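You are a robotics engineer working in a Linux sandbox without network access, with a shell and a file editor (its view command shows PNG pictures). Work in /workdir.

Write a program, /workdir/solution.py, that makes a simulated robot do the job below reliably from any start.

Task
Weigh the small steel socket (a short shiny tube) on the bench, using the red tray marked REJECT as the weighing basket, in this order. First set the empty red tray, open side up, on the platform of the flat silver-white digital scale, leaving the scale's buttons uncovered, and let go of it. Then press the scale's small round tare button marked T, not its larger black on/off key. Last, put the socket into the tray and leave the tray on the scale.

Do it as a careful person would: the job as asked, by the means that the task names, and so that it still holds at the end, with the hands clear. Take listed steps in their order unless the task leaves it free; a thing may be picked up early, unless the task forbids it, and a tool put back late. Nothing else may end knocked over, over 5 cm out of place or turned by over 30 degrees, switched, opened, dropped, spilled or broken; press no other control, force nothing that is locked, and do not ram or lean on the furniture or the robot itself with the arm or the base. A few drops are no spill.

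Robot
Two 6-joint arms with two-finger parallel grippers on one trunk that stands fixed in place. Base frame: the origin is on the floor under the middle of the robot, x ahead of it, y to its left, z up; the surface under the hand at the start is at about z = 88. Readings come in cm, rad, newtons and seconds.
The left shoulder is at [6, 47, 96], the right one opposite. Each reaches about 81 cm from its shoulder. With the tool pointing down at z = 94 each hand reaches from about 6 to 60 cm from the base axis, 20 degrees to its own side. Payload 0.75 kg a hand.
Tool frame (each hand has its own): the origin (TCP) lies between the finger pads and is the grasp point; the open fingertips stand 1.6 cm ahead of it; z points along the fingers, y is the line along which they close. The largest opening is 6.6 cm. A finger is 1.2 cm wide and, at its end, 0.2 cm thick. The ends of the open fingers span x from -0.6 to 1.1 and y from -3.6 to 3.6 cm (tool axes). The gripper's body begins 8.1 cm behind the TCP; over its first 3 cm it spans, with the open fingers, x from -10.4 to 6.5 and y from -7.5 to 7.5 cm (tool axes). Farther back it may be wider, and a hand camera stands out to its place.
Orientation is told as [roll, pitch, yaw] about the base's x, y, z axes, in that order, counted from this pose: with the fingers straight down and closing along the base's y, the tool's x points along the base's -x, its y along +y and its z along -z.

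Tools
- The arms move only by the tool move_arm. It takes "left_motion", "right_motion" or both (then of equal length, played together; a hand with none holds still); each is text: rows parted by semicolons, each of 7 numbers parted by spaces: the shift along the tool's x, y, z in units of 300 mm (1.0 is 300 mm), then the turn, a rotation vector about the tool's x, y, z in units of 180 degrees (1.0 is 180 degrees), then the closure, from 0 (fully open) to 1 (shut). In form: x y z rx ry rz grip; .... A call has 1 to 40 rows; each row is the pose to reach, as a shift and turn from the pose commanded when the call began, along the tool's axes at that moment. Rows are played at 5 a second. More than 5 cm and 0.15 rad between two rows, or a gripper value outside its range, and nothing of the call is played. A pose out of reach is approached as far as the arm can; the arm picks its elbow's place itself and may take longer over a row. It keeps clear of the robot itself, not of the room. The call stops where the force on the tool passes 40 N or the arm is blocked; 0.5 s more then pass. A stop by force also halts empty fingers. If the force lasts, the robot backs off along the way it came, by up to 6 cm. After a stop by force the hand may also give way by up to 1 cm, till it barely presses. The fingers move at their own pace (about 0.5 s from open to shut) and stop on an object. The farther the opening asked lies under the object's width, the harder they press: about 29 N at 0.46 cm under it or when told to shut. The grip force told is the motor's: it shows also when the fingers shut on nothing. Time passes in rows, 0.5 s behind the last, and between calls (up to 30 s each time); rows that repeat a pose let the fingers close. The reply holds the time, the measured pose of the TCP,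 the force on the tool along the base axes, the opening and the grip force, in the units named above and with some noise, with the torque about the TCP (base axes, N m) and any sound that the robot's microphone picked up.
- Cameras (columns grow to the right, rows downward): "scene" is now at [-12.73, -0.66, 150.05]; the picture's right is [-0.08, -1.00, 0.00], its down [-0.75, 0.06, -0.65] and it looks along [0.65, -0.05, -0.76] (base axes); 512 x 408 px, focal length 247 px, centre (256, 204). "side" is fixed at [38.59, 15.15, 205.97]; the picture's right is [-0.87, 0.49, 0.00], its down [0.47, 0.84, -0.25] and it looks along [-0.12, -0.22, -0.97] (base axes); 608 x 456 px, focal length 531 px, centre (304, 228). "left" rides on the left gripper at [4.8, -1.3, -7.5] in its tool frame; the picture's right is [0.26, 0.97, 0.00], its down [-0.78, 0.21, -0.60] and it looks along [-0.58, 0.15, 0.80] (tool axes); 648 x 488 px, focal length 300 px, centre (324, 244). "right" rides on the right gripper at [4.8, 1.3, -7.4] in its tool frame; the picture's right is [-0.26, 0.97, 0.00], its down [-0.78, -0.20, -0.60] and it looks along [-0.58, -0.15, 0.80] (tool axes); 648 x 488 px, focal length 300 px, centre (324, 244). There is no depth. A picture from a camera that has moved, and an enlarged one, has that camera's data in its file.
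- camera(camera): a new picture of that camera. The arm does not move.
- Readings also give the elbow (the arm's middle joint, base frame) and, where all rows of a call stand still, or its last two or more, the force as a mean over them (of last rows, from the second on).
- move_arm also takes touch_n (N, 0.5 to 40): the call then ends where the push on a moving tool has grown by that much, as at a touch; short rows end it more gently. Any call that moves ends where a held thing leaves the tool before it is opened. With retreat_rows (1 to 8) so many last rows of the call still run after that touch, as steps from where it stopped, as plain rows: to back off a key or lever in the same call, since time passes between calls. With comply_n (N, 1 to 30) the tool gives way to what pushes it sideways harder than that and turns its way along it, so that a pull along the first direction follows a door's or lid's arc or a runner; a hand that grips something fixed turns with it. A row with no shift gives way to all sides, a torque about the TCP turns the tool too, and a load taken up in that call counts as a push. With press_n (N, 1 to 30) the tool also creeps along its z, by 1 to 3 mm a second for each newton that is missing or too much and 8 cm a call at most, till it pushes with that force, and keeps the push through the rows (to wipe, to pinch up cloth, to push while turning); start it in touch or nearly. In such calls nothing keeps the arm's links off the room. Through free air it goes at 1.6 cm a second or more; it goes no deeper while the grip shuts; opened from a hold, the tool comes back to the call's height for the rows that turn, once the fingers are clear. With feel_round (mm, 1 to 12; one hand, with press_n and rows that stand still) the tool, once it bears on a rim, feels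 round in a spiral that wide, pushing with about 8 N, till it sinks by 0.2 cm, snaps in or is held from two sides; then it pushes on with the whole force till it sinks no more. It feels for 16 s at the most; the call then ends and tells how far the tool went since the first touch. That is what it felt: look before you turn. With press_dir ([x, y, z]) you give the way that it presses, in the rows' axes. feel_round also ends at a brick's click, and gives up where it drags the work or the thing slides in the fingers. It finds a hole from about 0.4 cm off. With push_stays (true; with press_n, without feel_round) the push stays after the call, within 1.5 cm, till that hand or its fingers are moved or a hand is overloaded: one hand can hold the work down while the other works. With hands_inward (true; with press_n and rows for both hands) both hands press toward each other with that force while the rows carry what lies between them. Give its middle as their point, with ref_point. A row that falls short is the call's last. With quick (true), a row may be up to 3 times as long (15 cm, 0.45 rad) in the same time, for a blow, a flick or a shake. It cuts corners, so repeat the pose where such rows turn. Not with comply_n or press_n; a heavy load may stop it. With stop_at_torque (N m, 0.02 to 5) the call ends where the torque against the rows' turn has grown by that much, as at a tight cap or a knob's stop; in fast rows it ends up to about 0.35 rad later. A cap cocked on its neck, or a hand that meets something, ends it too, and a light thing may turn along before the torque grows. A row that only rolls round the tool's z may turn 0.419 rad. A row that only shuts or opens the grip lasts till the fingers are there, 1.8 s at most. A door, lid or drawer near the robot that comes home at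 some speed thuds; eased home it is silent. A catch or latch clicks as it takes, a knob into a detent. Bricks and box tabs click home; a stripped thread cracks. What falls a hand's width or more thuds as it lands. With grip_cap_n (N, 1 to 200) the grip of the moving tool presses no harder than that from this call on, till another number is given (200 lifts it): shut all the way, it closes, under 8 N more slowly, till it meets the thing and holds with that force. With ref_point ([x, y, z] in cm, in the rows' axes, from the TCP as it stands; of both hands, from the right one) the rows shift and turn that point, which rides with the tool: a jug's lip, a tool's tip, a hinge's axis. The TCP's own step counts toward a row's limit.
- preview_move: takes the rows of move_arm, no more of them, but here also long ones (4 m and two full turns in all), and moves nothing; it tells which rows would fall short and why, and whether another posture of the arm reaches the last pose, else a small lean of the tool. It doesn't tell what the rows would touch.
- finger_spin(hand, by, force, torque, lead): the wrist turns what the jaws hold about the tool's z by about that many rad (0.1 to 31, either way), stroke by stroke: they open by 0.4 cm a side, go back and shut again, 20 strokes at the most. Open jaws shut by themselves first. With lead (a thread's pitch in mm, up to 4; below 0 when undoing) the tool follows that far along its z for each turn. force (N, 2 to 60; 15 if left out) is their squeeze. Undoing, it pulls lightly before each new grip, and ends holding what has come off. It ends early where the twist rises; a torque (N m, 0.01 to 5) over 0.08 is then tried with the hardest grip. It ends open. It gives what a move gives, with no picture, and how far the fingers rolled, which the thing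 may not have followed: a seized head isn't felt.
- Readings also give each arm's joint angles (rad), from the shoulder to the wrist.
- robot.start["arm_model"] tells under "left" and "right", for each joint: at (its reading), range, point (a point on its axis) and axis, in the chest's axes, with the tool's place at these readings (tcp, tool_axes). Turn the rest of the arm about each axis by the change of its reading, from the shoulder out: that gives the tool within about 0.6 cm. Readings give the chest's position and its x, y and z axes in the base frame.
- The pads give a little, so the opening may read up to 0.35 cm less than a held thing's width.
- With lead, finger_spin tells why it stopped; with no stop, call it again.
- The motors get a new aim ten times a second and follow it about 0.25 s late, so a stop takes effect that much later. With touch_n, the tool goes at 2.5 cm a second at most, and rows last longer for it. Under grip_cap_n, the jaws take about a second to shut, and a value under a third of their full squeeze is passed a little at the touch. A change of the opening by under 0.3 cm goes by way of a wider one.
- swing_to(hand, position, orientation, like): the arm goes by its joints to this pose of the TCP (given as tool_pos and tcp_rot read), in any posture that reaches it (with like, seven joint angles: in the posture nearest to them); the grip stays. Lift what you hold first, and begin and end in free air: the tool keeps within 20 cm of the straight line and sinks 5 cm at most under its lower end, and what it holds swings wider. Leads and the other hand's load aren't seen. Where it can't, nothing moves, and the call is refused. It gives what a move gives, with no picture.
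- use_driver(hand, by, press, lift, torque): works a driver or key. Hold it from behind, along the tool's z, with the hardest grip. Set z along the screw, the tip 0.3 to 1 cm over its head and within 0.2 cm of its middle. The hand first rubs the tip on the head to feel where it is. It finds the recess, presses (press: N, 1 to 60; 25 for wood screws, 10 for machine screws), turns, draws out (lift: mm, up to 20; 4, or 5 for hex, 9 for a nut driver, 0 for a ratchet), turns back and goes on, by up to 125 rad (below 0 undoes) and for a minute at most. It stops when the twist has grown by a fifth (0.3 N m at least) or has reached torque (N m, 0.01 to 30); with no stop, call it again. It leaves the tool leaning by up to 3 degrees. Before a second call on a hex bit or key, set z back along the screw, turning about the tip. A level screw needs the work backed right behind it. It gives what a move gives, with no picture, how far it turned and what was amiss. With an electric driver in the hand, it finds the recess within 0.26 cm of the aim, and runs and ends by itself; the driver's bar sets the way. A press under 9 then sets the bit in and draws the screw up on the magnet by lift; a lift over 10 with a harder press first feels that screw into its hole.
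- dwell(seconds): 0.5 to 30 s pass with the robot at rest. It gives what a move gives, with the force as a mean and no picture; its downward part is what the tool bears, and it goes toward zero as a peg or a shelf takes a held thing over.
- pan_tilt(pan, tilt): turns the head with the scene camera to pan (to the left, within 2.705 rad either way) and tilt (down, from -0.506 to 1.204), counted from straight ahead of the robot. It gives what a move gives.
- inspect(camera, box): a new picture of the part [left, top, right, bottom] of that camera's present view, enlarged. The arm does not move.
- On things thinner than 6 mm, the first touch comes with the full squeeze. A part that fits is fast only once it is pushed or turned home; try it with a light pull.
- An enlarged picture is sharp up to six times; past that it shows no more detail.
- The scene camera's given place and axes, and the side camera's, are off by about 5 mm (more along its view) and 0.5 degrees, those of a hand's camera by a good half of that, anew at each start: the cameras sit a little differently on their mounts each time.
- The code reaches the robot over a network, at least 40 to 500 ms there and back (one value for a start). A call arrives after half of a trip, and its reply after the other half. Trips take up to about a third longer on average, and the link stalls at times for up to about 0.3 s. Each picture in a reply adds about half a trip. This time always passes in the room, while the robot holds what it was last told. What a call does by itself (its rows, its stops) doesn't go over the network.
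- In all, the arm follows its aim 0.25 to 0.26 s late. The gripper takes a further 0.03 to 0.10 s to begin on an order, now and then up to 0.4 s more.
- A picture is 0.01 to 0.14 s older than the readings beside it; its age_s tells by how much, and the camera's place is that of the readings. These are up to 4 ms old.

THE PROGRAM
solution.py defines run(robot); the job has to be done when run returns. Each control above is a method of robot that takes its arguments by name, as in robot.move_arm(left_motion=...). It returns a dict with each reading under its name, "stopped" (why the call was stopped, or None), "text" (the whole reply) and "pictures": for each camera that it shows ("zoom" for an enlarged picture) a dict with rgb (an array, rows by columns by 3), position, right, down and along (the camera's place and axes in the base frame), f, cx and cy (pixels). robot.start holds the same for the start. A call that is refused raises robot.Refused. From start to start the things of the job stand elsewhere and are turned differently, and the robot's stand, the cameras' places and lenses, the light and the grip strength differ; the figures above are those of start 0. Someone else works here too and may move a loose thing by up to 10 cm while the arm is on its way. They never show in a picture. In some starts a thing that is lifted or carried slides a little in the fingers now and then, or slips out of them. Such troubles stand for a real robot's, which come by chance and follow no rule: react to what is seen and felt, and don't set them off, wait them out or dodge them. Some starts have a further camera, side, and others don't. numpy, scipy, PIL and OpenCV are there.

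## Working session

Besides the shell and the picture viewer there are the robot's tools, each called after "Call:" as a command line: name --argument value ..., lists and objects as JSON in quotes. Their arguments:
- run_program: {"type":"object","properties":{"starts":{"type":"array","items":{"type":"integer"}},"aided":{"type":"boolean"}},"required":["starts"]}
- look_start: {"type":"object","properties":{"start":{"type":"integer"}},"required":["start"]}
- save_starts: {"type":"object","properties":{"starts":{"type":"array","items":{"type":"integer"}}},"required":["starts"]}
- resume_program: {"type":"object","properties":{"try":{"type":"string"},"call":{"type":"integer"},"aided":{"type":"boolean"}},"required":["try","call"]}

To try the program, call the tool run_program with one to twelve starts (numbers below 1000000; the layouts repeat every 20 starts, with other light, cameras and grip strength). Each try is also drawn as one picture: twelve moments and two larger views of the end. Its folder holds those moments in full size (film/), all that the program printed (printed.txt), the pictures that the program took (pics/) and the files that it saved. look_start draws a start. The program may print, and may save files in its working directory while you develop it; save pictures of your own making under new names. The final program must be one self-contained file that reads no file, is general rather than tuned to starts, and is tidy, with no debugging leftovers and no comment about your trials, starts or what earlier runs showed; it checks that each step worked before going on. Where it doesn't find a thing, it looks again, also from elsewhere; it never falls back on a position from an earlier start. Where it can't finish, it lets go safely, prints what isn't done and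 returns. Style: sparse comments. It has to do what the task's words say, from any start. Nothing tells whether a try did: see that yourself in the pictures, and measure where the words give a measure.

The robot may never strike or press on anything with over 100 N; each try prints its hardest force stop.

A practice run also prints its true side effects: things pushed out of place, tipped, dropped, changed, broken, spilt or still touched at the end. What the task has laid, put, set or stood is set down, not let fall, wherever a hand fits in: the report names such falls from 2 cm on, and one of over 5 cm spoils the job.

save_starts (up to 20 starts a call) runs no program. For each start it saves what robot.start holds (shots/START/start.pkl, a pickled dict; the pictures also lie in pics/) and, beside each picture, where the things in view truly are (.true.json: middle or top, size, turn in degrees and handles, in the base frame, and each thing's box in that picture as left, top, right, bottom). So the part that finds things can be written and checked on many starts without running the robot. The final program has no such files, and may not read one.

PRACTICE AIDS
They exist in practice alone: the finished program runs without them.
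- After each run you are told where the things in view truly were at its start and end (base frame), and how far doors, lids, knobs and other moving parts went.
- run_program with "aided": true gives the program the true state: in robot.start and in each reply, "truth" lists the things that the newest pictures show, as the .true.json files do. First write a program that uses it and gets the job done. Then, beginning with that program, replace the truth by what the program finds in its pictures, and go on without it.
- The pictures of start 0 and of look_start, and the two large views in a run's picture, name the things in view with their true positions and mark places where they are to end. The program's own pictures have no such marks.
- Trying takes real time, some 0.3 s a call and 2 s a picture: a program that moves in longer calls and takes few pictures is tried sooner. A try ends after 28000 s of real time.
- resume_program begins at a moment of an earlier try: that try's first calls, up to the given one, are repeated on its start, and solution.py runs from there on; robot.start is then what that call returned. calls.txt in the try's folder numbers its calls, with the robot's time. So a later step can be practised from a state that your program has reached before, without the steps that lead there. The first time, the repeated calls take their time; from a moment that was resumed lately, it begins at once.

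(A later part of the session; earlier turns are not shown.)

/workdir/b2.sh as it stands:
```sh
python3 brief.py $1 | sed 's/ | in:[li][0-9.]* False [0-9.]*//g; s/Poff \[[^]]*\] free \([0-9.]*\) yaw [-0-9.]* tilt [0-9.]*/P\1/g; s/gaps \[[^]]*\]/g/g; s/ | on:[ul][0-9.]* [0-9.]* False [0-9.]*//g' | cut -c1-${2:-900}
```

Call:
run_program --starts '[1,6,15,21,26,30]'

```text
start 1: the program ran to its end; ended at 223 s after 165 calls; force stops 0; side effects: socket on the floor; picture: runs/015_start1/film.png
truly, at the start (base frame, cm): parts tray middle [38.4, 22.5, 90.5], turned 10.0 degrees; parts scale pan top [39.5, -7.5, 89.8], turned -90.0 degrees; parts scale tare button middle [26.6, -15.3, 89.9], slid to -0.0 (shut 0.0, open 0.2); socket middle [28.6, -32.5, 89.4], turned 142.0 degrees; scale power key middle [26.6, 0.3, 90.1], slid to -0.0 (shut 0.0, open 0.3); parts scale middle [37.7, -7.5, 88.9], turned -90.0 degrees; tester reset button middle [57.2, 28.0, 94.4], slid to -0.0 (shut 0.0, open 0.3); leak test button middle [57.2, 33.0, 94.4], slid to -0.0 (shut 0.0, open 0.3); lid latch middle [65.0, 23.8, 101.2], turned to 0.0 degrees (shut 0.0, open 95.0)
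truly, at the end (base frame, cm): parts tray middle [41.7, -4.7, 92.3], turned 0.0 degrees; parts scale pan top [39.5, -7.5, 89.8], turned -90.0 degrees; parts scale tare button middle [26.6, -15.3, 89.9], slid to -0.0 (shut 0.0, open 0.2); socket middle [66.2, -104.8, 0.8], turned -153.0 degrees; tester power switch middle [52.4, 49.2, 90.8], turned to 40.0 degrees (shut -40.0, open 40.0); setting block middle [58.0, -73.5, 89.0], turned -94.0 degrees
truly, parts that move: parts scale tare button slides from 0 (shut) to 2 (open) mm: -0 at the start, -0 to 1.6 on the way, -0 at the end; scale power key slides from 0 (shut) to 3 (open) mm: -0 at the start, -0 to -0 on the way, -0 at the end; tester reset button slides from 0 (shut) to 3 (open) mm: -0 at the start, -0 to -0 on the way, -0 at the end; leak test button slides from 0 (shut) to 3 (open) mm: -0 at the start, -0 to -0 on the way, -0 at the end; lid latch turns from 0 (shut) to 95 (open) degrees: 0 at the start, 0 to 0 on the way, 0 at the end; tester power switch turns from -40 (shut) to 40 (open) degrees: 40 at the start, 40 to 40 on the way, 40 at the end; leak tester lid turns from 0 (shut) to 100 (open) degrees: -0 at the start, -0 to -0 on the way, -0 at the end; probe plunger slides from 0 (shut) to 60 (open) mm: -0 at the start, -0 to -0 on the way, -0 at the end
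Stopped: the socket was not found. Not done: put the socket into the tray.

start 6: the program ran to its end; ended at 179 s after 133 calls; force stops 0; side effects: none; picture: runs/015_start6/film.png
truly, at the start (base frame, cm): parts tray middle [44.4, 24.2, 90.5], turned 17.0 degrees; parts scale pan top [44.5, -7.5, 89.8], turned -90.0 degrees; parts scale tare button middle [31.6, -15.3, 89.9], slid to -0.0 (shut 0.0, open 0.2); socket middle [46.9, -25.0, 89.4], turned -138.0 degrees; scale power key middle [31.6, 0.3, 90.1], slid to -0.0 (shut 0.0, open 0.3); parts scale middle [42.7, -7.5, 88.9], turned -90.0 degrees; tester reset button middle [62.2, 28.0, 94.4], slid to -0.0 (shut 0.0, open 0.3)
truly, at the end (base frame, cm): parts tray middle [46.6, -4.4, 92.3], turned 0.0 degrees; parts scale pan top [44.5, -7.5, 89.8], turned -90.0 degrees; parts scale tare button middle [31.6, -15.3, 89.9], slid to -0.0 (shut 0.0, open 0.2); socket middle [44.5, -8.2, 91.0], turned -138.0 degrees; tester power switch middle [57.4, 49.2, 90.8], turned to 40.0 degrees (shut -40.0, open 40.0)
truly, parts that move: parts scale tare button slides from 0 (shut) to 2 (open) mm: -0 at the start, -0 to 2 on the way, -0 at the end; scale power key slides from 0 (shut) to 3 (open) mm: -0 at the start, -0 to -0 on the way, -0 at the end; tester reset button slides from 0 (shut) to 3 (open) mm: -0 at the start, -0 to -0 on the way, -0 at the end; tester power switch turns from -40 (shut) to 40 (open) degrees: 40 at the start, 40 to 40 on the way, 40 at the end; leak test button slides from 0 (shut) to 3 (open) mm: -0 at the start, -0 to -0 on the way, -0 at the end; lid latch turns from 0 (shut) to 95 (open) degrees: 0 at the start, 0 to 0 on the way, 0 at the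 end; leak tester lid turns from 0 (shut) to 100 (open) degrees: -0 at the start, -0 to -0 on the way, -0 at the end
Done: the tray is on the scale, the scale was tared and the socket is in the tray.

start 15: the program ran to its end; ended at 266 s after 181 calls; force stops 0; side effects: none; picture: runs/015_start15/film.png
truly, at the start (base frame, cm): parts tray middle [40.5, 24.1, 90.5], turned 93.0 degrees; parts scale pan top [39.5, -12.5, 89.8], turned -90.0 degrees; parts scale tare button middle [26.6, -20.3, 89.9], slid to -0.0 (shut 0.0, open 0.2); socket middle [29.4, -34.1, 89.4], turned 141.0 degrees; scale power key middle [26.6, -4.7, 90.1], slid to -0.0 (shut 0.0, open 0.3); parts scale middle [37.7, -12.5, 88.9], turned -90.0 degrees; tester reset button middle [57.2, 23.0, 94.4], slid to -0.0 (shut 0.0, open 0.3); leak test button middle [57.2, 28.0, 94.4], slid to -0.0 (shut 0.0, open 0.3); lid latch middle [65.0, 18.8, 101.2], turned to 0.0 degrees (shut 0.0, open 95.0)
truly, at the end (base frame, cm): parts tray middle [41.5, -8.9, 92.3], turned 91.0 degrees; parts scale pan top [39.5, -12.5, 89.8], turned -90.0 degrees; parts scale tare button middle [26.6, -20.3, 89.9], slid to -0.0 (shut 0.0, open 0.2); socket middle [37.8, -13.5, 91.6], turned -17.0 degrees; tester power switch middle [52.4, 44.2, 90.8], turned to 40.0 degrees (shut -40.0, open 40.0); leak test button middle [57.2, 28.0, 94.4], slid to -0.0 (shut 0.0, open 0.3)
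truly, parts that move: parts scale tare button slides from 0 (shut) to 2 (open) mm: -0 at the start, -0 to 2 on the way, -0 at the end; scale power key slides from 0 (shut) to 3 (open) mm: -0 at the start, -0 to -0 on the way, -0 at the end; tester reset button slides from 0 (shut) to 3 (open) mm: -0 at the start, -0 to -0 on the way, -0 at the end; leak test button slides from 0 (shut) to 3 (open) mm: -0 at the start, -0 to -0 on the way, -0 at the end; lid latch turns from 0 (shut) to 95 (open) degrees: 0 at the start, 0 to 0 on the way, 0 at the end; tester power switch turns from -40 (shut) to 40 (open) degrees: 40 at the start, 40 to 40 on the way, 40 at the end; leak tester lid turns from 0 (shut) to 100 (open) degrees: -0 at the start, -0 to -0 on the way, -0 at the end
Done: the tray is on the scale, the scale was tared and the socket is in the tray.

start 21: the program ran to its end; ended at 140 s after 107 calls; force stops 0; side effects: none; picture: runs/015_start21/film.png
truly, at the start (base frame, cm): parts tray middle [38.4, 22.5, 90.5], turned 10.0 degrees; parts scale pan top [39.5, -7.5, 89.8], turned -90.0 degrees; parts scale tare button middle [26.6, -15.3, 89.9], slid to -0.0 (shut 0.0, open 0.2); socket middle [28.6, -32.5, 89.4], turned 142.0 degrees; scale power key middle [26.6, 0.3, 90.1], slid to -0.0 (shut 0.0, open 0.3); parts scale middle [37.7, -7.5, 88.9], turned -90.0 degrees; tester reset button middle [57.2, 28.0, 94.4], slid to -0.0 (shut 0.0, open 0.3); leak test button middle [57.2, 33.0, 94.4], slid to -0.0 (shut 0.0, open 0.3); lid latch middle [65.0, 23.8, 101.2], turned to 0.0 degrees (shut 0.0, open 95.0)
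truly, at the end (base frame, cm): parts tray middle [41.5, -4.8, 92.3], turned 0.0 degrees; parts scale pan top [39.5, -7.5, 89.8], turned -90.0 degrees; parts scale tare button middle [26.6, -15.3, 89.9], slid to -0.0 (shut 0.0, open 0.2); socket middle [39.7, -5.9, 91.0], turned -97.0 degrees; tester power switch middle [52.4, 49.2, 90.8], turned to 40.0 degrees (shut -40.0, open 40.0); leak test button middle [57.2, 33.0, 94.4], slid to -0.0 (shut 0.0, open 0.3); setting block middle [58.0, -73.5, 89.0], turned -94.0 degrees; tester reset button middle [57.2, 28.0, 94.4], slid to -0.0 (shut 0.0, open 0.3)
truly, parts that move: parts scale tare button slides from 0 (shut) to 2 (open) mm: -0 at the start, -0 to 2 on the way, -0 at the end; scale power key slides from 0 (shut) to 3 (open) mm: -0 at the start, -0 to -0 on the way, -0 at the end; tester reset button slides from 0 (shut) to 3 (open) mm: -0 at the start, -0 to -0 on the way, -0 at the end; leak test button slides from 0 (shut) to 3 (open) mm: -0 at the start, -0 to -0 on the way, -0 at the end; lid latch turns from 0 (shut) to 95 (open) degrees: 0 at the start, 0 to 0 on the way, 0 at the end; tester power switch turns from -40 (shut) to 40 (open) degrees: 40 at the start, 40 to 40 on the way, 40 at the end; leak tester lid turns from 0 (shut) to 100 (open) degrees: -0 at the start, -0 to -0 on the way, -0 at the end
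Done: the tray is on the scale, the scale was tared and the socket is in the tray.

start 26: the program ran to its end; ended at 108 s after 101 calls; force stops 0; side effects: none; picture: runs/015_start26/film.png
truly, at the start (base frame, cm): parts tray middle [44.4, 24.2, 90.5], turned 17.0 degrees; parts scale pan top [44.5, -7.5, 89.8], turned -90.0 degrees; parts scale tare button middle [31.6, -15.3, 89.9], slid to -0.0 (shut 0.0, open 0.2); socket middle [46.9, -25.0, 89.4], turned -138.0 degrees; scale power key middle [31.6, 0.3, 90.1], slid to -0.0 (shut 0.0, open 0.3); parts scale middle [42.7, -7.5, 88.9], turned -90.0 degrees; tester reset button middle [62.2, 28.0, 94.4], slid to -0.0 (shut 0.0, open 0.3); leak test button middle [62.2, 33.0, 94.4], slid to -0.0 (shut 0.0, open 0.3); lid latch middle [70.0, 23.8, 101.2], turned to 0.0 degrees (shut 0.0, open 95.0)
truly, at the end (base frame, cm): parts tray middle [46.6, -4.4, 92.3], turned 0.0 degrees; parts scale pan top [44.5, -7.5, 89.8], turned -90.0 degrees; parts scale tare button middle [31.6, -15.3, 89.9], slid to -0.0 (shut 0.0, open 0.2); socket middle [39.7, -10.6, 91.0], turned 96.0 degrees; tester power switch middle [57.4, 49.2, 90.8], turned to 40.0 degrees (shut -40.0, open 40.0)
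truly, parts that move: parts scale tare button slides from 0 (shut) to 2 (open) mm: -0 at the start, -0 to 2 on the way, -0 at the end; scale power key slides from 0 (shut) to 3 (open) mm: -0 at the start, -0 to -0 on the way, -0 at the end; tester reset button slides from 0 (shut) to 3 (open) mm: -0 at the start, -0 to -0 on the way, -0 at the end; leak test button slides from 0 (shut) to 3 (open) mm: -0 at the start, -0 to -0 on the way, -0 at the end; lid latch turns from 0 (shut) to 95 (open) degrees: 0 at the start, 0 to 0 on the way, 0 at the end; tester power switch turns from -40 (shut) to 40 (open) degrees: 40 at the start, 40 to 40 on the way, 40 at the end; leak tester lid turns from 0 (shut) to 100 (open) degrees: -0 at the start, -0 to -0 on the way, -0 at the end
Done: the tray is on the scale, the scale was tared and the socket is in the tray.

start 30: the program ran to its end; ended at 447 s after 478 calls; force stops 2, the hardest at 47 N; side effects: none; picture: runs/015_start30/film.png
truly, at the start (base frame, cm): parts tray middle [34.1, 22.6, 90.5], turned -68.0 degrees; parts scale pan top [34.5, -7.5, 89.8], turned -90.0 degrees; parts scale tare button middle [21.6, -15.3, 89.9], slid to -0.0 (shut 0.0, open 0.2); socket middle [39.8, -24.7, 89.4], turned -171.0 degrees; scale power key middle [21.6, 0.3, 90.1], slid to -0.0 (shut 0.0, open 0.3); parts scale middle [32.7, -7.5, 88.9], turned -90.0 degrees; tester reset button middle [52.2, 28.0, 94.4], slid to -0.0 (shut 0.0, open 0.3); leak test button middle [52.2, 33.0, 94.4], slid to -0.0 (shut 0.0, open 0.3); lid latch middle [60.0, 23.8, 101.2], turned to 0.0 degrees (shut 0.0, open 95.0)
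truly, at the end (base frame, cm): parts tray middle [36.7, -4.8, 92.3], turned -90.0 degrees; parts scale pan top [34.5, -7.5, 89.8], turned -90.0 degrees; parts scale tare button middle [21.6, -15.3, 89.9], slid to -0.0 (shut 0.0, open 0.2); socket middle [37.8, -18.5, 91.2], turned 160.0 degrees; tester power switch middle [47.4, 49.2, 90.8], turned to 40.0 degrees (shut -40.0, open 40.0); leak test button middle [52.2, 33.0, 94.4], slid to -0.0 (shut 0.0, open 0.3); tester reset button middle [52.2, 28.0, 94.4], slid to -0.0 (shut 0.0, open 0.3); setting block middle [53.0, -73.5, 89.0], turned -94.0 degrees; cast housing middle [62.8, -55.0, 94.7], turned -90.0 degrees
truly, parts that move: parts scale tare button slides from 0 (shut) to 2 (open) mm: -0 at the start, -0 to 2 on the way, -0 at the end; scale power key slides from 0 (shut) to 3 (open) mm: -0 at the start, -0 to -0 on the way, -0 at the end; tester reset button slides from 0 (shut) to 3 (open) mm: -0 at the start, -0 to -0 on the way, -0 at the end; leak test button slides from 0 (shut) to 3 (open) mm: -0 at the start, -0 to -0 on the way, -0 at the end; lid latch turns from 0 (shut) to 95 (open) degrees: 0 at the start, 0 to 0 on the way, 0 at the end; tester power switch turns from -40 (shut) to 40 (open) degrees: 40 at the start, 40 to 40 on the way, 40 at the end; leak tester lid turns from 0 (shut) to 100 (open) degrees: -0 at the start, -0 to -0 on the way, -0 at the end
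Stopped: moving the socket failed 8 times. Not done: put the socket into the tray.
```

```bash
cd /workdir; sh b2.sh 015 800
```

```text
015_start1 Fmax 31| P8.14 | g | P2.25 | T | on:u0.68 88.00 True 0.30 | u0.90 | h0 | u0.80 | u0.83 | u0.75 | FORCED DROP at row 7 18 | !#47 STOP  row 0: forced thud, thud, thud | P2.26
015_start6 Fmax 28| P9.82 | g | g | P2.11 | T | on:u0.52 88.00 True 0.03 | u0.86 | h50 | u0.87 | u0.86 | u0.71 | FORCED DROP at row 5 12 | !#52 STOP  row 0: forced None | P2.10 | MOVED <l [ 46.64 -24.97  88.92] y123 z1.004 s0.72> | l0.60 | h45 | l0.62 | l0.56 | l0.52 | l0.56 | down 0.05 | P2.11 | in:l0.85 True 0.13
015_start15 Fmax 23| P15.87 | g | P1.99 | T | on:u0.65 88.00 True 0.15 | u0.93 | h0 | u0.78 | u0.82 | u0.68 | FORCED DROP at row 7 15 | !#47 STOP  row 0: forced None | P1.97 | MOVED <l [ 44.37 -27.93  88.92] y0 z0.939 s0.66> | l0.44 | h89 | l0.43 | !#60 NO SIGHT ( | P2.00 | MOVED <l [ 44.37 -27.93  88.92] y-0 z0.939 s0.67> | l0.46 | h89 | !#71 NO SIGHT ( | P1.97 | MOVED <l [ 44.38 -27.93  88.92] y0 z0.938 s0.66> | l0.44 | h79 | !#82 NO SIGHT ( | P1.96 | MOVED <l [ 44.21 -27.85  88.92] y3 z1.003 s0.53> | l0.44 | h85 | l0.42 | l0.47 | l0.52 | l0.50 | down 0.24 | P1.96 | in:u0.86 True 0.00
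015_start21 Fmax 19| P8.16 | !#11 wall False [-3.08  0.02] 1.00 | P6.63 | g | P2.02 | T | on:u0.60 88.00 True 0.29 | u0.91 | h0 | u0.87 | u0.81 | u0.62 | FORCED DROP at row 15 18 | !#54 STOP  row 0: forced None | P2.02 | in:u0.47 True 0.41
015_start26 Fmax 29| P9.80 | g | g | P2.08 | T | on:u0.52 88.00 True 0.03 | u0.84 | h50 | u0.82 | u0.84 | u0.81 | FORCED DROP at row 10 12 | !#52 STOP  row 0: forced None | P2.09 | in:l0.77 True 0.20
015_start30 Fmax 28| P8.47 | !#15 STOP  row 9 (left hand): the held thing left the tool; the commanded pose is now the  | P7.95 | !#30 STOP  row 5 (left hand): the held thing left the tool; the commanded pose is now the  | P8.37 | g | P2.26 | T | on:u0.69 88.00 True 0.09 | u0.72 | h70 | u0.71 | u0.68 | u0.75 | FORCED DROP at row 6 13 | !#76 STOP  row 0: forced None | P2.24 | on:l0.60 88.00 True 0.14 | l0.49 | h-1 | l0.67 | l0.53 | l0.61 | l0.54 | l0.64 | l0.52 | P2.24 | on:l0.62 88.00 True 0.11 | l0.62 | h88 | l0.51 | l0.56 | !#140 NO SIGHT ( | P2.24 | on:l0.58 88.00 True 0.14 | l0.44 | h76 | l0.53 | l0.51 | l0.69 | l0.73 | l0.74 | !#173 STOP  row 3 (right hand): the force on the tool passed its limit at 47 N (the reading | l0.66 | !#175 STOP  row 3 (right hand): the force on the tool pass
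```

```bash
cd /workdir && ls && wc -l src/*.py && cat build.py && cat runs/015_start30/out.txt | head -120
```

```text
__pycache__
b2.sh
brief.py
build.py
camerr.py
core.py
dev.py
devwrap.txt
li.py
lib0.py
lm.py
mont.py
pics
runs
shots
solution.py
src
src_v1
src_v2
start0
summ.py
t1.py
t10.py
t11.py
t12.py
t13.py
t2.py
t3.py
t4.py
t5.py
t6.py
t7.py
t8.py
t9.py
x_drop.py
x_lie.py
x_sync.py
  155 src/a_base.py
  108 src/b_tray.py
   66 src/c_scale.py
   37 src/d1_round.py
  168 src/d2_socket.py
  170 src/e_rig.py
  425 src/f_job.py
 1129 total
import glob,sys,re
src=''.join(open(f).read() for f in sorted(glob.glob('/workdir/src/*.py')))
open('/workdir/core.py','w').write(src+open('/workdir/devwrap.txt').read())
if __name__=='__main__':
    if sys.argv[1]=='dev': out=open('/workdir/core.py').read()+(open(sys.argv[2]).read() if len(sys.argv)>2 else '')
    else: out=''.join(l for l in src.splitlines(True) if not re.match(r'\s*(note\(|DEBUG[.\[])',l))
    compile(out,'solution.py','exec'); open('/workdir/solution.py','w').write(out)
3s #-1 left to [ 26.  54. 113.] lag [-0.42  0.09 -0.34] F (-9.30 -4.40 -11.10) open 6.59 None None
8s #-1 right to [ 26. -54. 113.] lag [-0.42 -0.12 -0.38] F (-7.60 4.10 -8.80) open 6.59 None None
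10s #1 mount [ 0.01 -0.1  -0.  ] ([ 0.01 -0.1  -0.  ] 0.02)
10s #2 mount [-0.11 -0.08 -0.09] ([-0.11 -0.08 -0.09] 0.00)
10s #4 tray ([34.68 23.02 92.33] [-0.5 -0.1 22.1]) [30 30 30 30]
10s #4 trim 0.64 [0.45 0.18 0.  ]
10s #6 tray ([34.49 23.47 93.01] [ 0.   0.  22.1]) [30 30 30 30]
10s #8 scale [32.91 -6.82 89.8 ] -0.15 15.66 [1.77 2.36]
10s #8 placed? off [-2.6  27.49 -1.79] free 8.47 yaw 22.27 tilt 0.03
14s #8 left to [ 29.86  34.86 105.  ] lag [-0.11  0.22  0.09] F (0.80 0.40 7.70) open 6.59 None None
15s #8 left to [ 29.86  34.86 100.21] lag [-0.2   0.04  0.21] F (-0.40 -0.90 6.90) open 6.59 None None
15s #9 tray ([34.49 23.47 93.01] [ 0.1  0.  22.2]) [25 23 30 30]
15s #10 wall True [-1.21 -0.03] 1.00
17s #10 left to [30.51 33.7  96.51] lag [-0.02  0.05  0.22] F (1.10 -0.20 7.30) open 6.59 None None
17s #11 tray ([34.51 23.48 92.99] [ 0.2  0.  22.2]) [23 21 30 30]
17s #12 wall True [-0.07  0.  ] 1.00
20s #12 left to [30.34 33.61 91.49] lag [ 0.08 -0.01  0.17] F (0.40 -1.30 8.70) open 6.59 None None
20s #13 tray ([34.5  23.47 92.99] [-0.   0.  22.1]) [30 13 30 30]
22s #13 left to [30.34 33.61 91.49] lag [ 0.07  0.03 -0.03] F (1.10 0.40 6.40) open 0.35 None None
22s #14 tray ([34.43 23.68 92.98] [-0.1  0.  22.2]) [30 12 30 30]
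25s #14 left to [29.4  33.47 95.97] lag [-0.32  0.39 -1.35] F (2.80 -0.10 -15.40) open 0.35 None None
25s #15 tray ([33.31 23.8  93.69] [-0.3  0.  23. ]) [30  8 30 30]
27s #15 left to [29.4  33.46 99.63] lag [-0.11  0.09 -1.05] F (1.00 -1.00 2.20) open 0.00 stopped in row 9 (left hand): the held thing left the tool; the commanded pose is now the measured one None
27s #16 tray ([33.2  23.71 93.01] [ 0.1  0.  22.9]) [23 22 30 30]
29s #16 left to [ 29.29  33.55 104.  ] lag [-0.05 -0.01 -0.86] F (2.30 -0.80 -11.00) open 0.00 None None
31s #16 left to [ 26.  54. 113.] lag [-0.08 -0.22 -0.3 ] F (-8.10 -4.10 -12.30) open 0.00 None None
32s #18 tray ([33.2  23.71 93.  ] [-0.   0.  22.9]) [30 30 30 30]
32s #20 scale [32.91 -6.82 89.8 ] -0.15 15.66 [1.76 2.37]
32s #20 placed? off [-3.88 27.73 -1.8 ] free 7.95 yaw 23.01 tilt 0.04
36s #20 left to [ 28.43  35.05 105.  ] lag [-0.07  0.09  0.11] F (0.30 0.20 7.20) open 6.59 None None
37s #20 left to [ 28.43  35.05 100.2 ] lag [-0.05 -0.01  0.29] F (-0.40 -0.60 8.30) open 6.59 None None
37s #21 tray ([33.19 23.71 93.03] [ 0.1  0.1 22.9]) [25 24 30 30]
37s #22 wall True [-1.25 -0.03] 1.00
38s #22 left to [28.95 33.89 96.41] lag [0.01 0.01 0.19] F (1.10 0.00 8.30) open 6.59 None None
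38s #23 tray ([33.19 23.7  93.03] [ 0.1  0.1 22.9]) [23 20 30 30]
38s #24 wall True [-0.09 -0.  ] 1.00
41s #24 left to [28.91 33.8  91.51] lag [-0.06  0.13  0.22] F (1.30 -0.60 7.90) open 6.59 None None
41s #25 tray ([33.2  23.72 93.  ] [-0.1  0.  22.8]) [30 14 30 30]
43s #25 left to [28.91 33.8  91.51] lag [-0.1   0.12  0.12] F (-1.30 -0.70 8.50) open 0.35 None None
43s #26 tray ([33.11 24.06 92.99] [-0.   0.  23.1]) [30 12 30 30]
46s #26 left to [27.97 33.66 95.98] lag [-0.21  0.33 -1.13] F (4.00 -2.10 -12.50) open 0.35 None None
46s #27 tray ([32.18 24.01 93.16] [ 0.6  0.1 24.2]) [30  9 30 30]
49s #27 left to [ 27.96  33.68 100.01] lag [-0.34  0.18 -1.27] F (3.80 -1.20 -13.20) open 0.47 None None
49s #28 tray ([31.94 23.84 95.06] [ 9.6  2.1 24.1]) [24  9 30 30]
50s #28 left to [ 27.68  34.31 100.38] lag [-0.11  0.06 -0.61] F (9.90 -10.20 3.30) open 0.59 None None
50s #29 tray ([32.33 24.17 95.55] [11.9  2.5 25. ]) [26 13 30 30]
52s #29 left to [27.36 35.   99.69] lag [-0.14  0.1  -0.59] F (7.30 -9.70 3.00) open 0.66 None None
52s #30 tray ([32.51 24.54 95.27] [10.6  2.4 25.7]) [30 25 30 30]
54s #30 left to [27.09 35.56 99.46] lag [-0.18 -0.   -0.4 ] F (-7.80 7.60 -8.30) open 0.00 stopped in row 5 (left hand): the held thing left the tool; the commanded pose is now the measured one None
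54s #31 tray ([32.62 24.41 93.02] [-0.1  0.  25.3]) [30 30 30 30]
56s #31 left to [ 26.91  35.56 104.  ] lag [ 0.12 -0.09 -0.54] F (3.60 -3.10 -9.60) open 0.00 None None
59s #31 left to [ 26.  54. 113.] lag [ 0.06 -0.43  0.15] F (-8.40 -3.30 -11.50) open 0.00 None None
60s #33 tray ([32.63 24.43 93.01] [-0.1  0.  25.3]) [30 30 30 30]
60s #35 scale [32.9  -6.82 89.8 ] -0.15 15.65 [1.76 2.37]
60s #35 placed? off [-4.45 28.45 -1.79] free 8.37 yaw 25.46 tilt 0.14
63s #35 left to [ 27.37  35.56 105.  ] lag [-0.08 -0.1   0.1 ] F (-0.20 0.60 7.30) open 6.59 None None
64s #35 left to [ 27.37  35.56 100.18] lag [-0.01 -0.07  0.2 ] F (-1.60 -1.00 7.70) open 6.59 None None
64s #36 tray ([32.61 24.41 93.03] [-0.   0.1 25.4]) [25 25 30 30]
64s #37 wall True [-1.28 -0.03] 1.00
66s #37 left to [27.92 34.46 96.49] lag [-0.04  0.02  0.12] F (1.10 0.20 8.30) open 6.59 None None
66s #38 tray ([32.62 24.42 93.03] [ 0.   0.1 25.4]) [23 19 30 30]
66s #39 wall True [-0.09 -0.  ] 1.00
69s #39 left to [27.98 34.28 91.57] lag [-0.02  0.01  0.1 ] F (-0.10 -1.50 8.10) open 6.59 None None
69s #40 tray ([32.66 24.43 92.97] [-0.1  0.  25.3]) [30 13 30 30]
71s #40 left to [27.98 34.28 91.57] lag [-0.04 -0.03  0.01] F (-0.20 -4.30 10.70) open 0.35 None None
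71s #41 tray ([32.59 24.57 92.98] [-0.1  0.  25.4]) [30 10 30 30]
74s #41 left to [27.04 34.15 96.05] lag [-0.32  0.38 -1.17] F (4.00 -2.70 -12.40) open 0.35 None None
74s #42 tray ([31.52 24.77 96.24] [-0.4  0.5 26.2]) [30 12 30 30]
78s #42 left to [35.4  23.57 96.66] lag [-0.49  0.62 -0.82] F (-10.20 10.10 -3.90) open 0.35 None None
78s #43 tray ([34.6  13.52 97.89] [-2.8 -0.5  0. ]) [30 11 30 30]
82s #43 left to [37.83  6.07 96.06] lag [-0.16  0.38 -1.21] F (-9.40 19.30 -6.00) open 0.35 None None
82s #44 tray ([37.33 -4.31 96.18] [ 0.8  0.8 -0.8]) [30  5 30 30]
84s #45 left to [37.41  6.35 95.45] lag [-0.11  0.23 -1.71] F (6.20 -12.30 1.20) open 0.35 None None
84s #46 tray ([37.1  -4.16 94.99] [ 0.6  0.3 -0.5]) [30  6 30 30]
86s #46 left to [37.28  6.48 94.9 ] lag [-0.06  0.14 -1.59] F (8.80 -16.60 4.30) open 0.35 None None
86s #47 tray ([37.12 -4.03 94.86] [-0.9 -0.  -0.1]) [30  5 30 30]
86s #47 gaps [ 0.24 -0.13  0.24 -0.13]
88s #47 left to [37.28  6.48 94.9 ] lag [-0.12  0.11 -1.7 ] F (7.70 -14.50 0.70) open 6.59 None None
90s #47 left to [ 37.28   6.48 104.  ] lag [-0.05 -0.03 -2.78] F (-1.60 1.40 -10.30) open 6.59 None None
94s #47 left to [ 26.  54. 113.] lag [-0.1  -0.18 -0.47] F (-8.10 -4.20 -12.40) open 6.59 None None
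95s #49 tray ([37.04 -4.05 94.84] [-0.2  0.1 -0.1]) [30 30 30 30]
95s #51 scale [32.92 -6.8  89.8 ] -0.08 15.66 [1.78 2.37]
95s #51 placed? off [ 0.02 -0.05  0.04] free 2.26 yaw 0.02 tilt 0.23
99s #51 right to [ 18.69 -14.58 105.  ] lag [-0.26 -0.26 -0.43] F (-1.30 -11.50 -5.20) open 0.00 None None
100s #51 right to [ 18.69 -14.58 100.25] lag [-0.14  0.12  0.19] F (-0.70 2.50 6.50) open 0.00 None None
100s #53 tare [ 21.76 -15.22  89.94] ([ 21.57 -15.18  90.1 ] 0.88 0.50)
102s #53 right to [ 20.33 -15.34  95.67] lag [-0.15  0.08  0.02] F (-0.60 2.00 5.80) open 0.00 None None
102s #55 tare [ 21.58 -15.16  90.17] ([ 21.52 -15.16  90.1 ] 0.89 0.72)
103s #55 right to [ 21.42 -15.24  93.59] lag [-0.13  0.13  0.04] F (-0.40 2.00 6.40) open 0.00 None None
103s #57 tare [ 21.57 -15.17  90.14] ([ 21.48 -15.15  90.1 ] 0.89 0.91)
104s #57 right to [ 21.67 -15.3   92.8 ] lag [-0.2   0.11  0.05] F (-0.60 3.00 6.90) open 0.00 None None
106s #57 right to [ 21.74 -15.27  90.58] lag [-0.22  0.05  1.16] F (-1.20 -2.10 -2.20) open 0.00 stopped in row 7 (right hand): the force on the tool changed by as much as was asked; the commanded pose now l click
108s #57 right to [ 18.45 -15.16 100.28] lag [-0.   -0.12 -0.83] F (-0.10 -1.10 -8.20) open 0.00 None None
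110s #57 right to [ 18.45 -15.16 105.  ] lag [ 0.01 -0.01 -0.94] F (0.70 0.00 -8.30) open 0.00 None None
113s #57 right to [ 26. -54. 113.] lag [-0.13  0.3   0.14] F (-6.80 2.70 -11.20) open 0.00 None None
114s #59 tray ([37.05 -4.05 94.83] [-0.2  0.1 -0.1]) [30 30 30 30]
114s #61 scale [32.92 -6.79 89.8 ] -0.05 15.65 [1.77 2.35]
114s #61 placed? off [ 0.03 -0.06  0.03] free 2.27 yaw -0.00 tilt 0.22
114s #62 in tray? <l [ 31.89 -16.46  91.12] y-2 z0.969 s0.54> False 1.00
114s #62 in tray? <l [ 34.29 -16.49  91.12] y1 z0.954 s0.52> False 1.00
114s #62 in tray? <l [ 32.92 -16.45  91.12] y-0 z0.995 s0.52> False 1.00
114s #62 in tray? <l [ 38.36 -16.43  91.12] y-0 z1.017 s0.51> False 1.00
114s #62 in tray? <l [ 37.01 -16.43  91.12] y0 z1.019 s0.50> False 1.00
114s #62 in tray? <l [ 35.75 -16.46  91.12] y-0 z0.986 s0.48> False 1.00
114s #67 on bench? <u [ 40.16 -24.17  90.8 ] y11 z0.976 s0.69> 88.00 True 0.09
125s #68 right to [ 40.2  -24.05 105.  ] lag [-0.28 -0.28 -0.64] F (-11.90 -7.70 -5.10) open 4.56 None None
126s #68 right to [ 40.2  -24.05  99.44] lag [0.09 0.   0.05] F (2.50 0.60 6.00) open 4.56 None None
126s #70 sight <u [ 39.86 -24.77  90.8 ] y10 z0.980 s0.72> <u [ 39.91 -24.69  90.5 ] y10 z1.000 s0.72>
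126s #70 heading 70.00
128s #70 right to [ 39.87 -24.57  94.58] lag [ 0.01  0.06 -0.03] F (1.90 2.00 6.50) open 4.56 None None
128s #72 sight <u [ 39.95 -24.59  90.5 ] y7 z1.012 s0.71> <u [ 39.91 -24.65  90.62] y7 z1.000 s0.71>
129s #72 right to [ 39.94 -24.6   92.79] lag [-0.03  0.09 -0.08] F (2.10 2.60 5.70) open 4.56 None None
129s #74 sight <u [ 39.95 -24.6   90.62] y8 z1.007 s0.68> <u [ 39.93 -24.64  90.67] y8 z1.000 s0.68>
131s #74 right to [ 40.   -24.6   90.39] lag [-0.06  0.05 -0.07] F (2.00 2.60 5.50) open 4.56 None None
131s #76 sight <u [ 39.94 -24.58  90.67] y8 z0.992 s0.75> <u [ 39.96 -24.54  90.63] y8 z1.000 s0.75>
131s #76 miss [-0.13 -0.01  0.08]
134s #76 right to [ 40.   -24.6   90.39] lag [-0.06  0.05 -0.2 ] F (0.80 -0.50 5.40) open 1.60 None None
136s #76 right to [ 40.   -24.6   98.89] lag [-0.28 -0.02 -1.8 ] F (0.40 -0.90 -8.90) open 1.60 None None
136s #76 FORCED DROP at row 6 13
139s #76 right to [35.   -6.89 98.89] lag [ 1.54 -6.44 -0.52] F (-5.70 -11.80 -2.80) open 0.00 stopped in row 0: forced None
```

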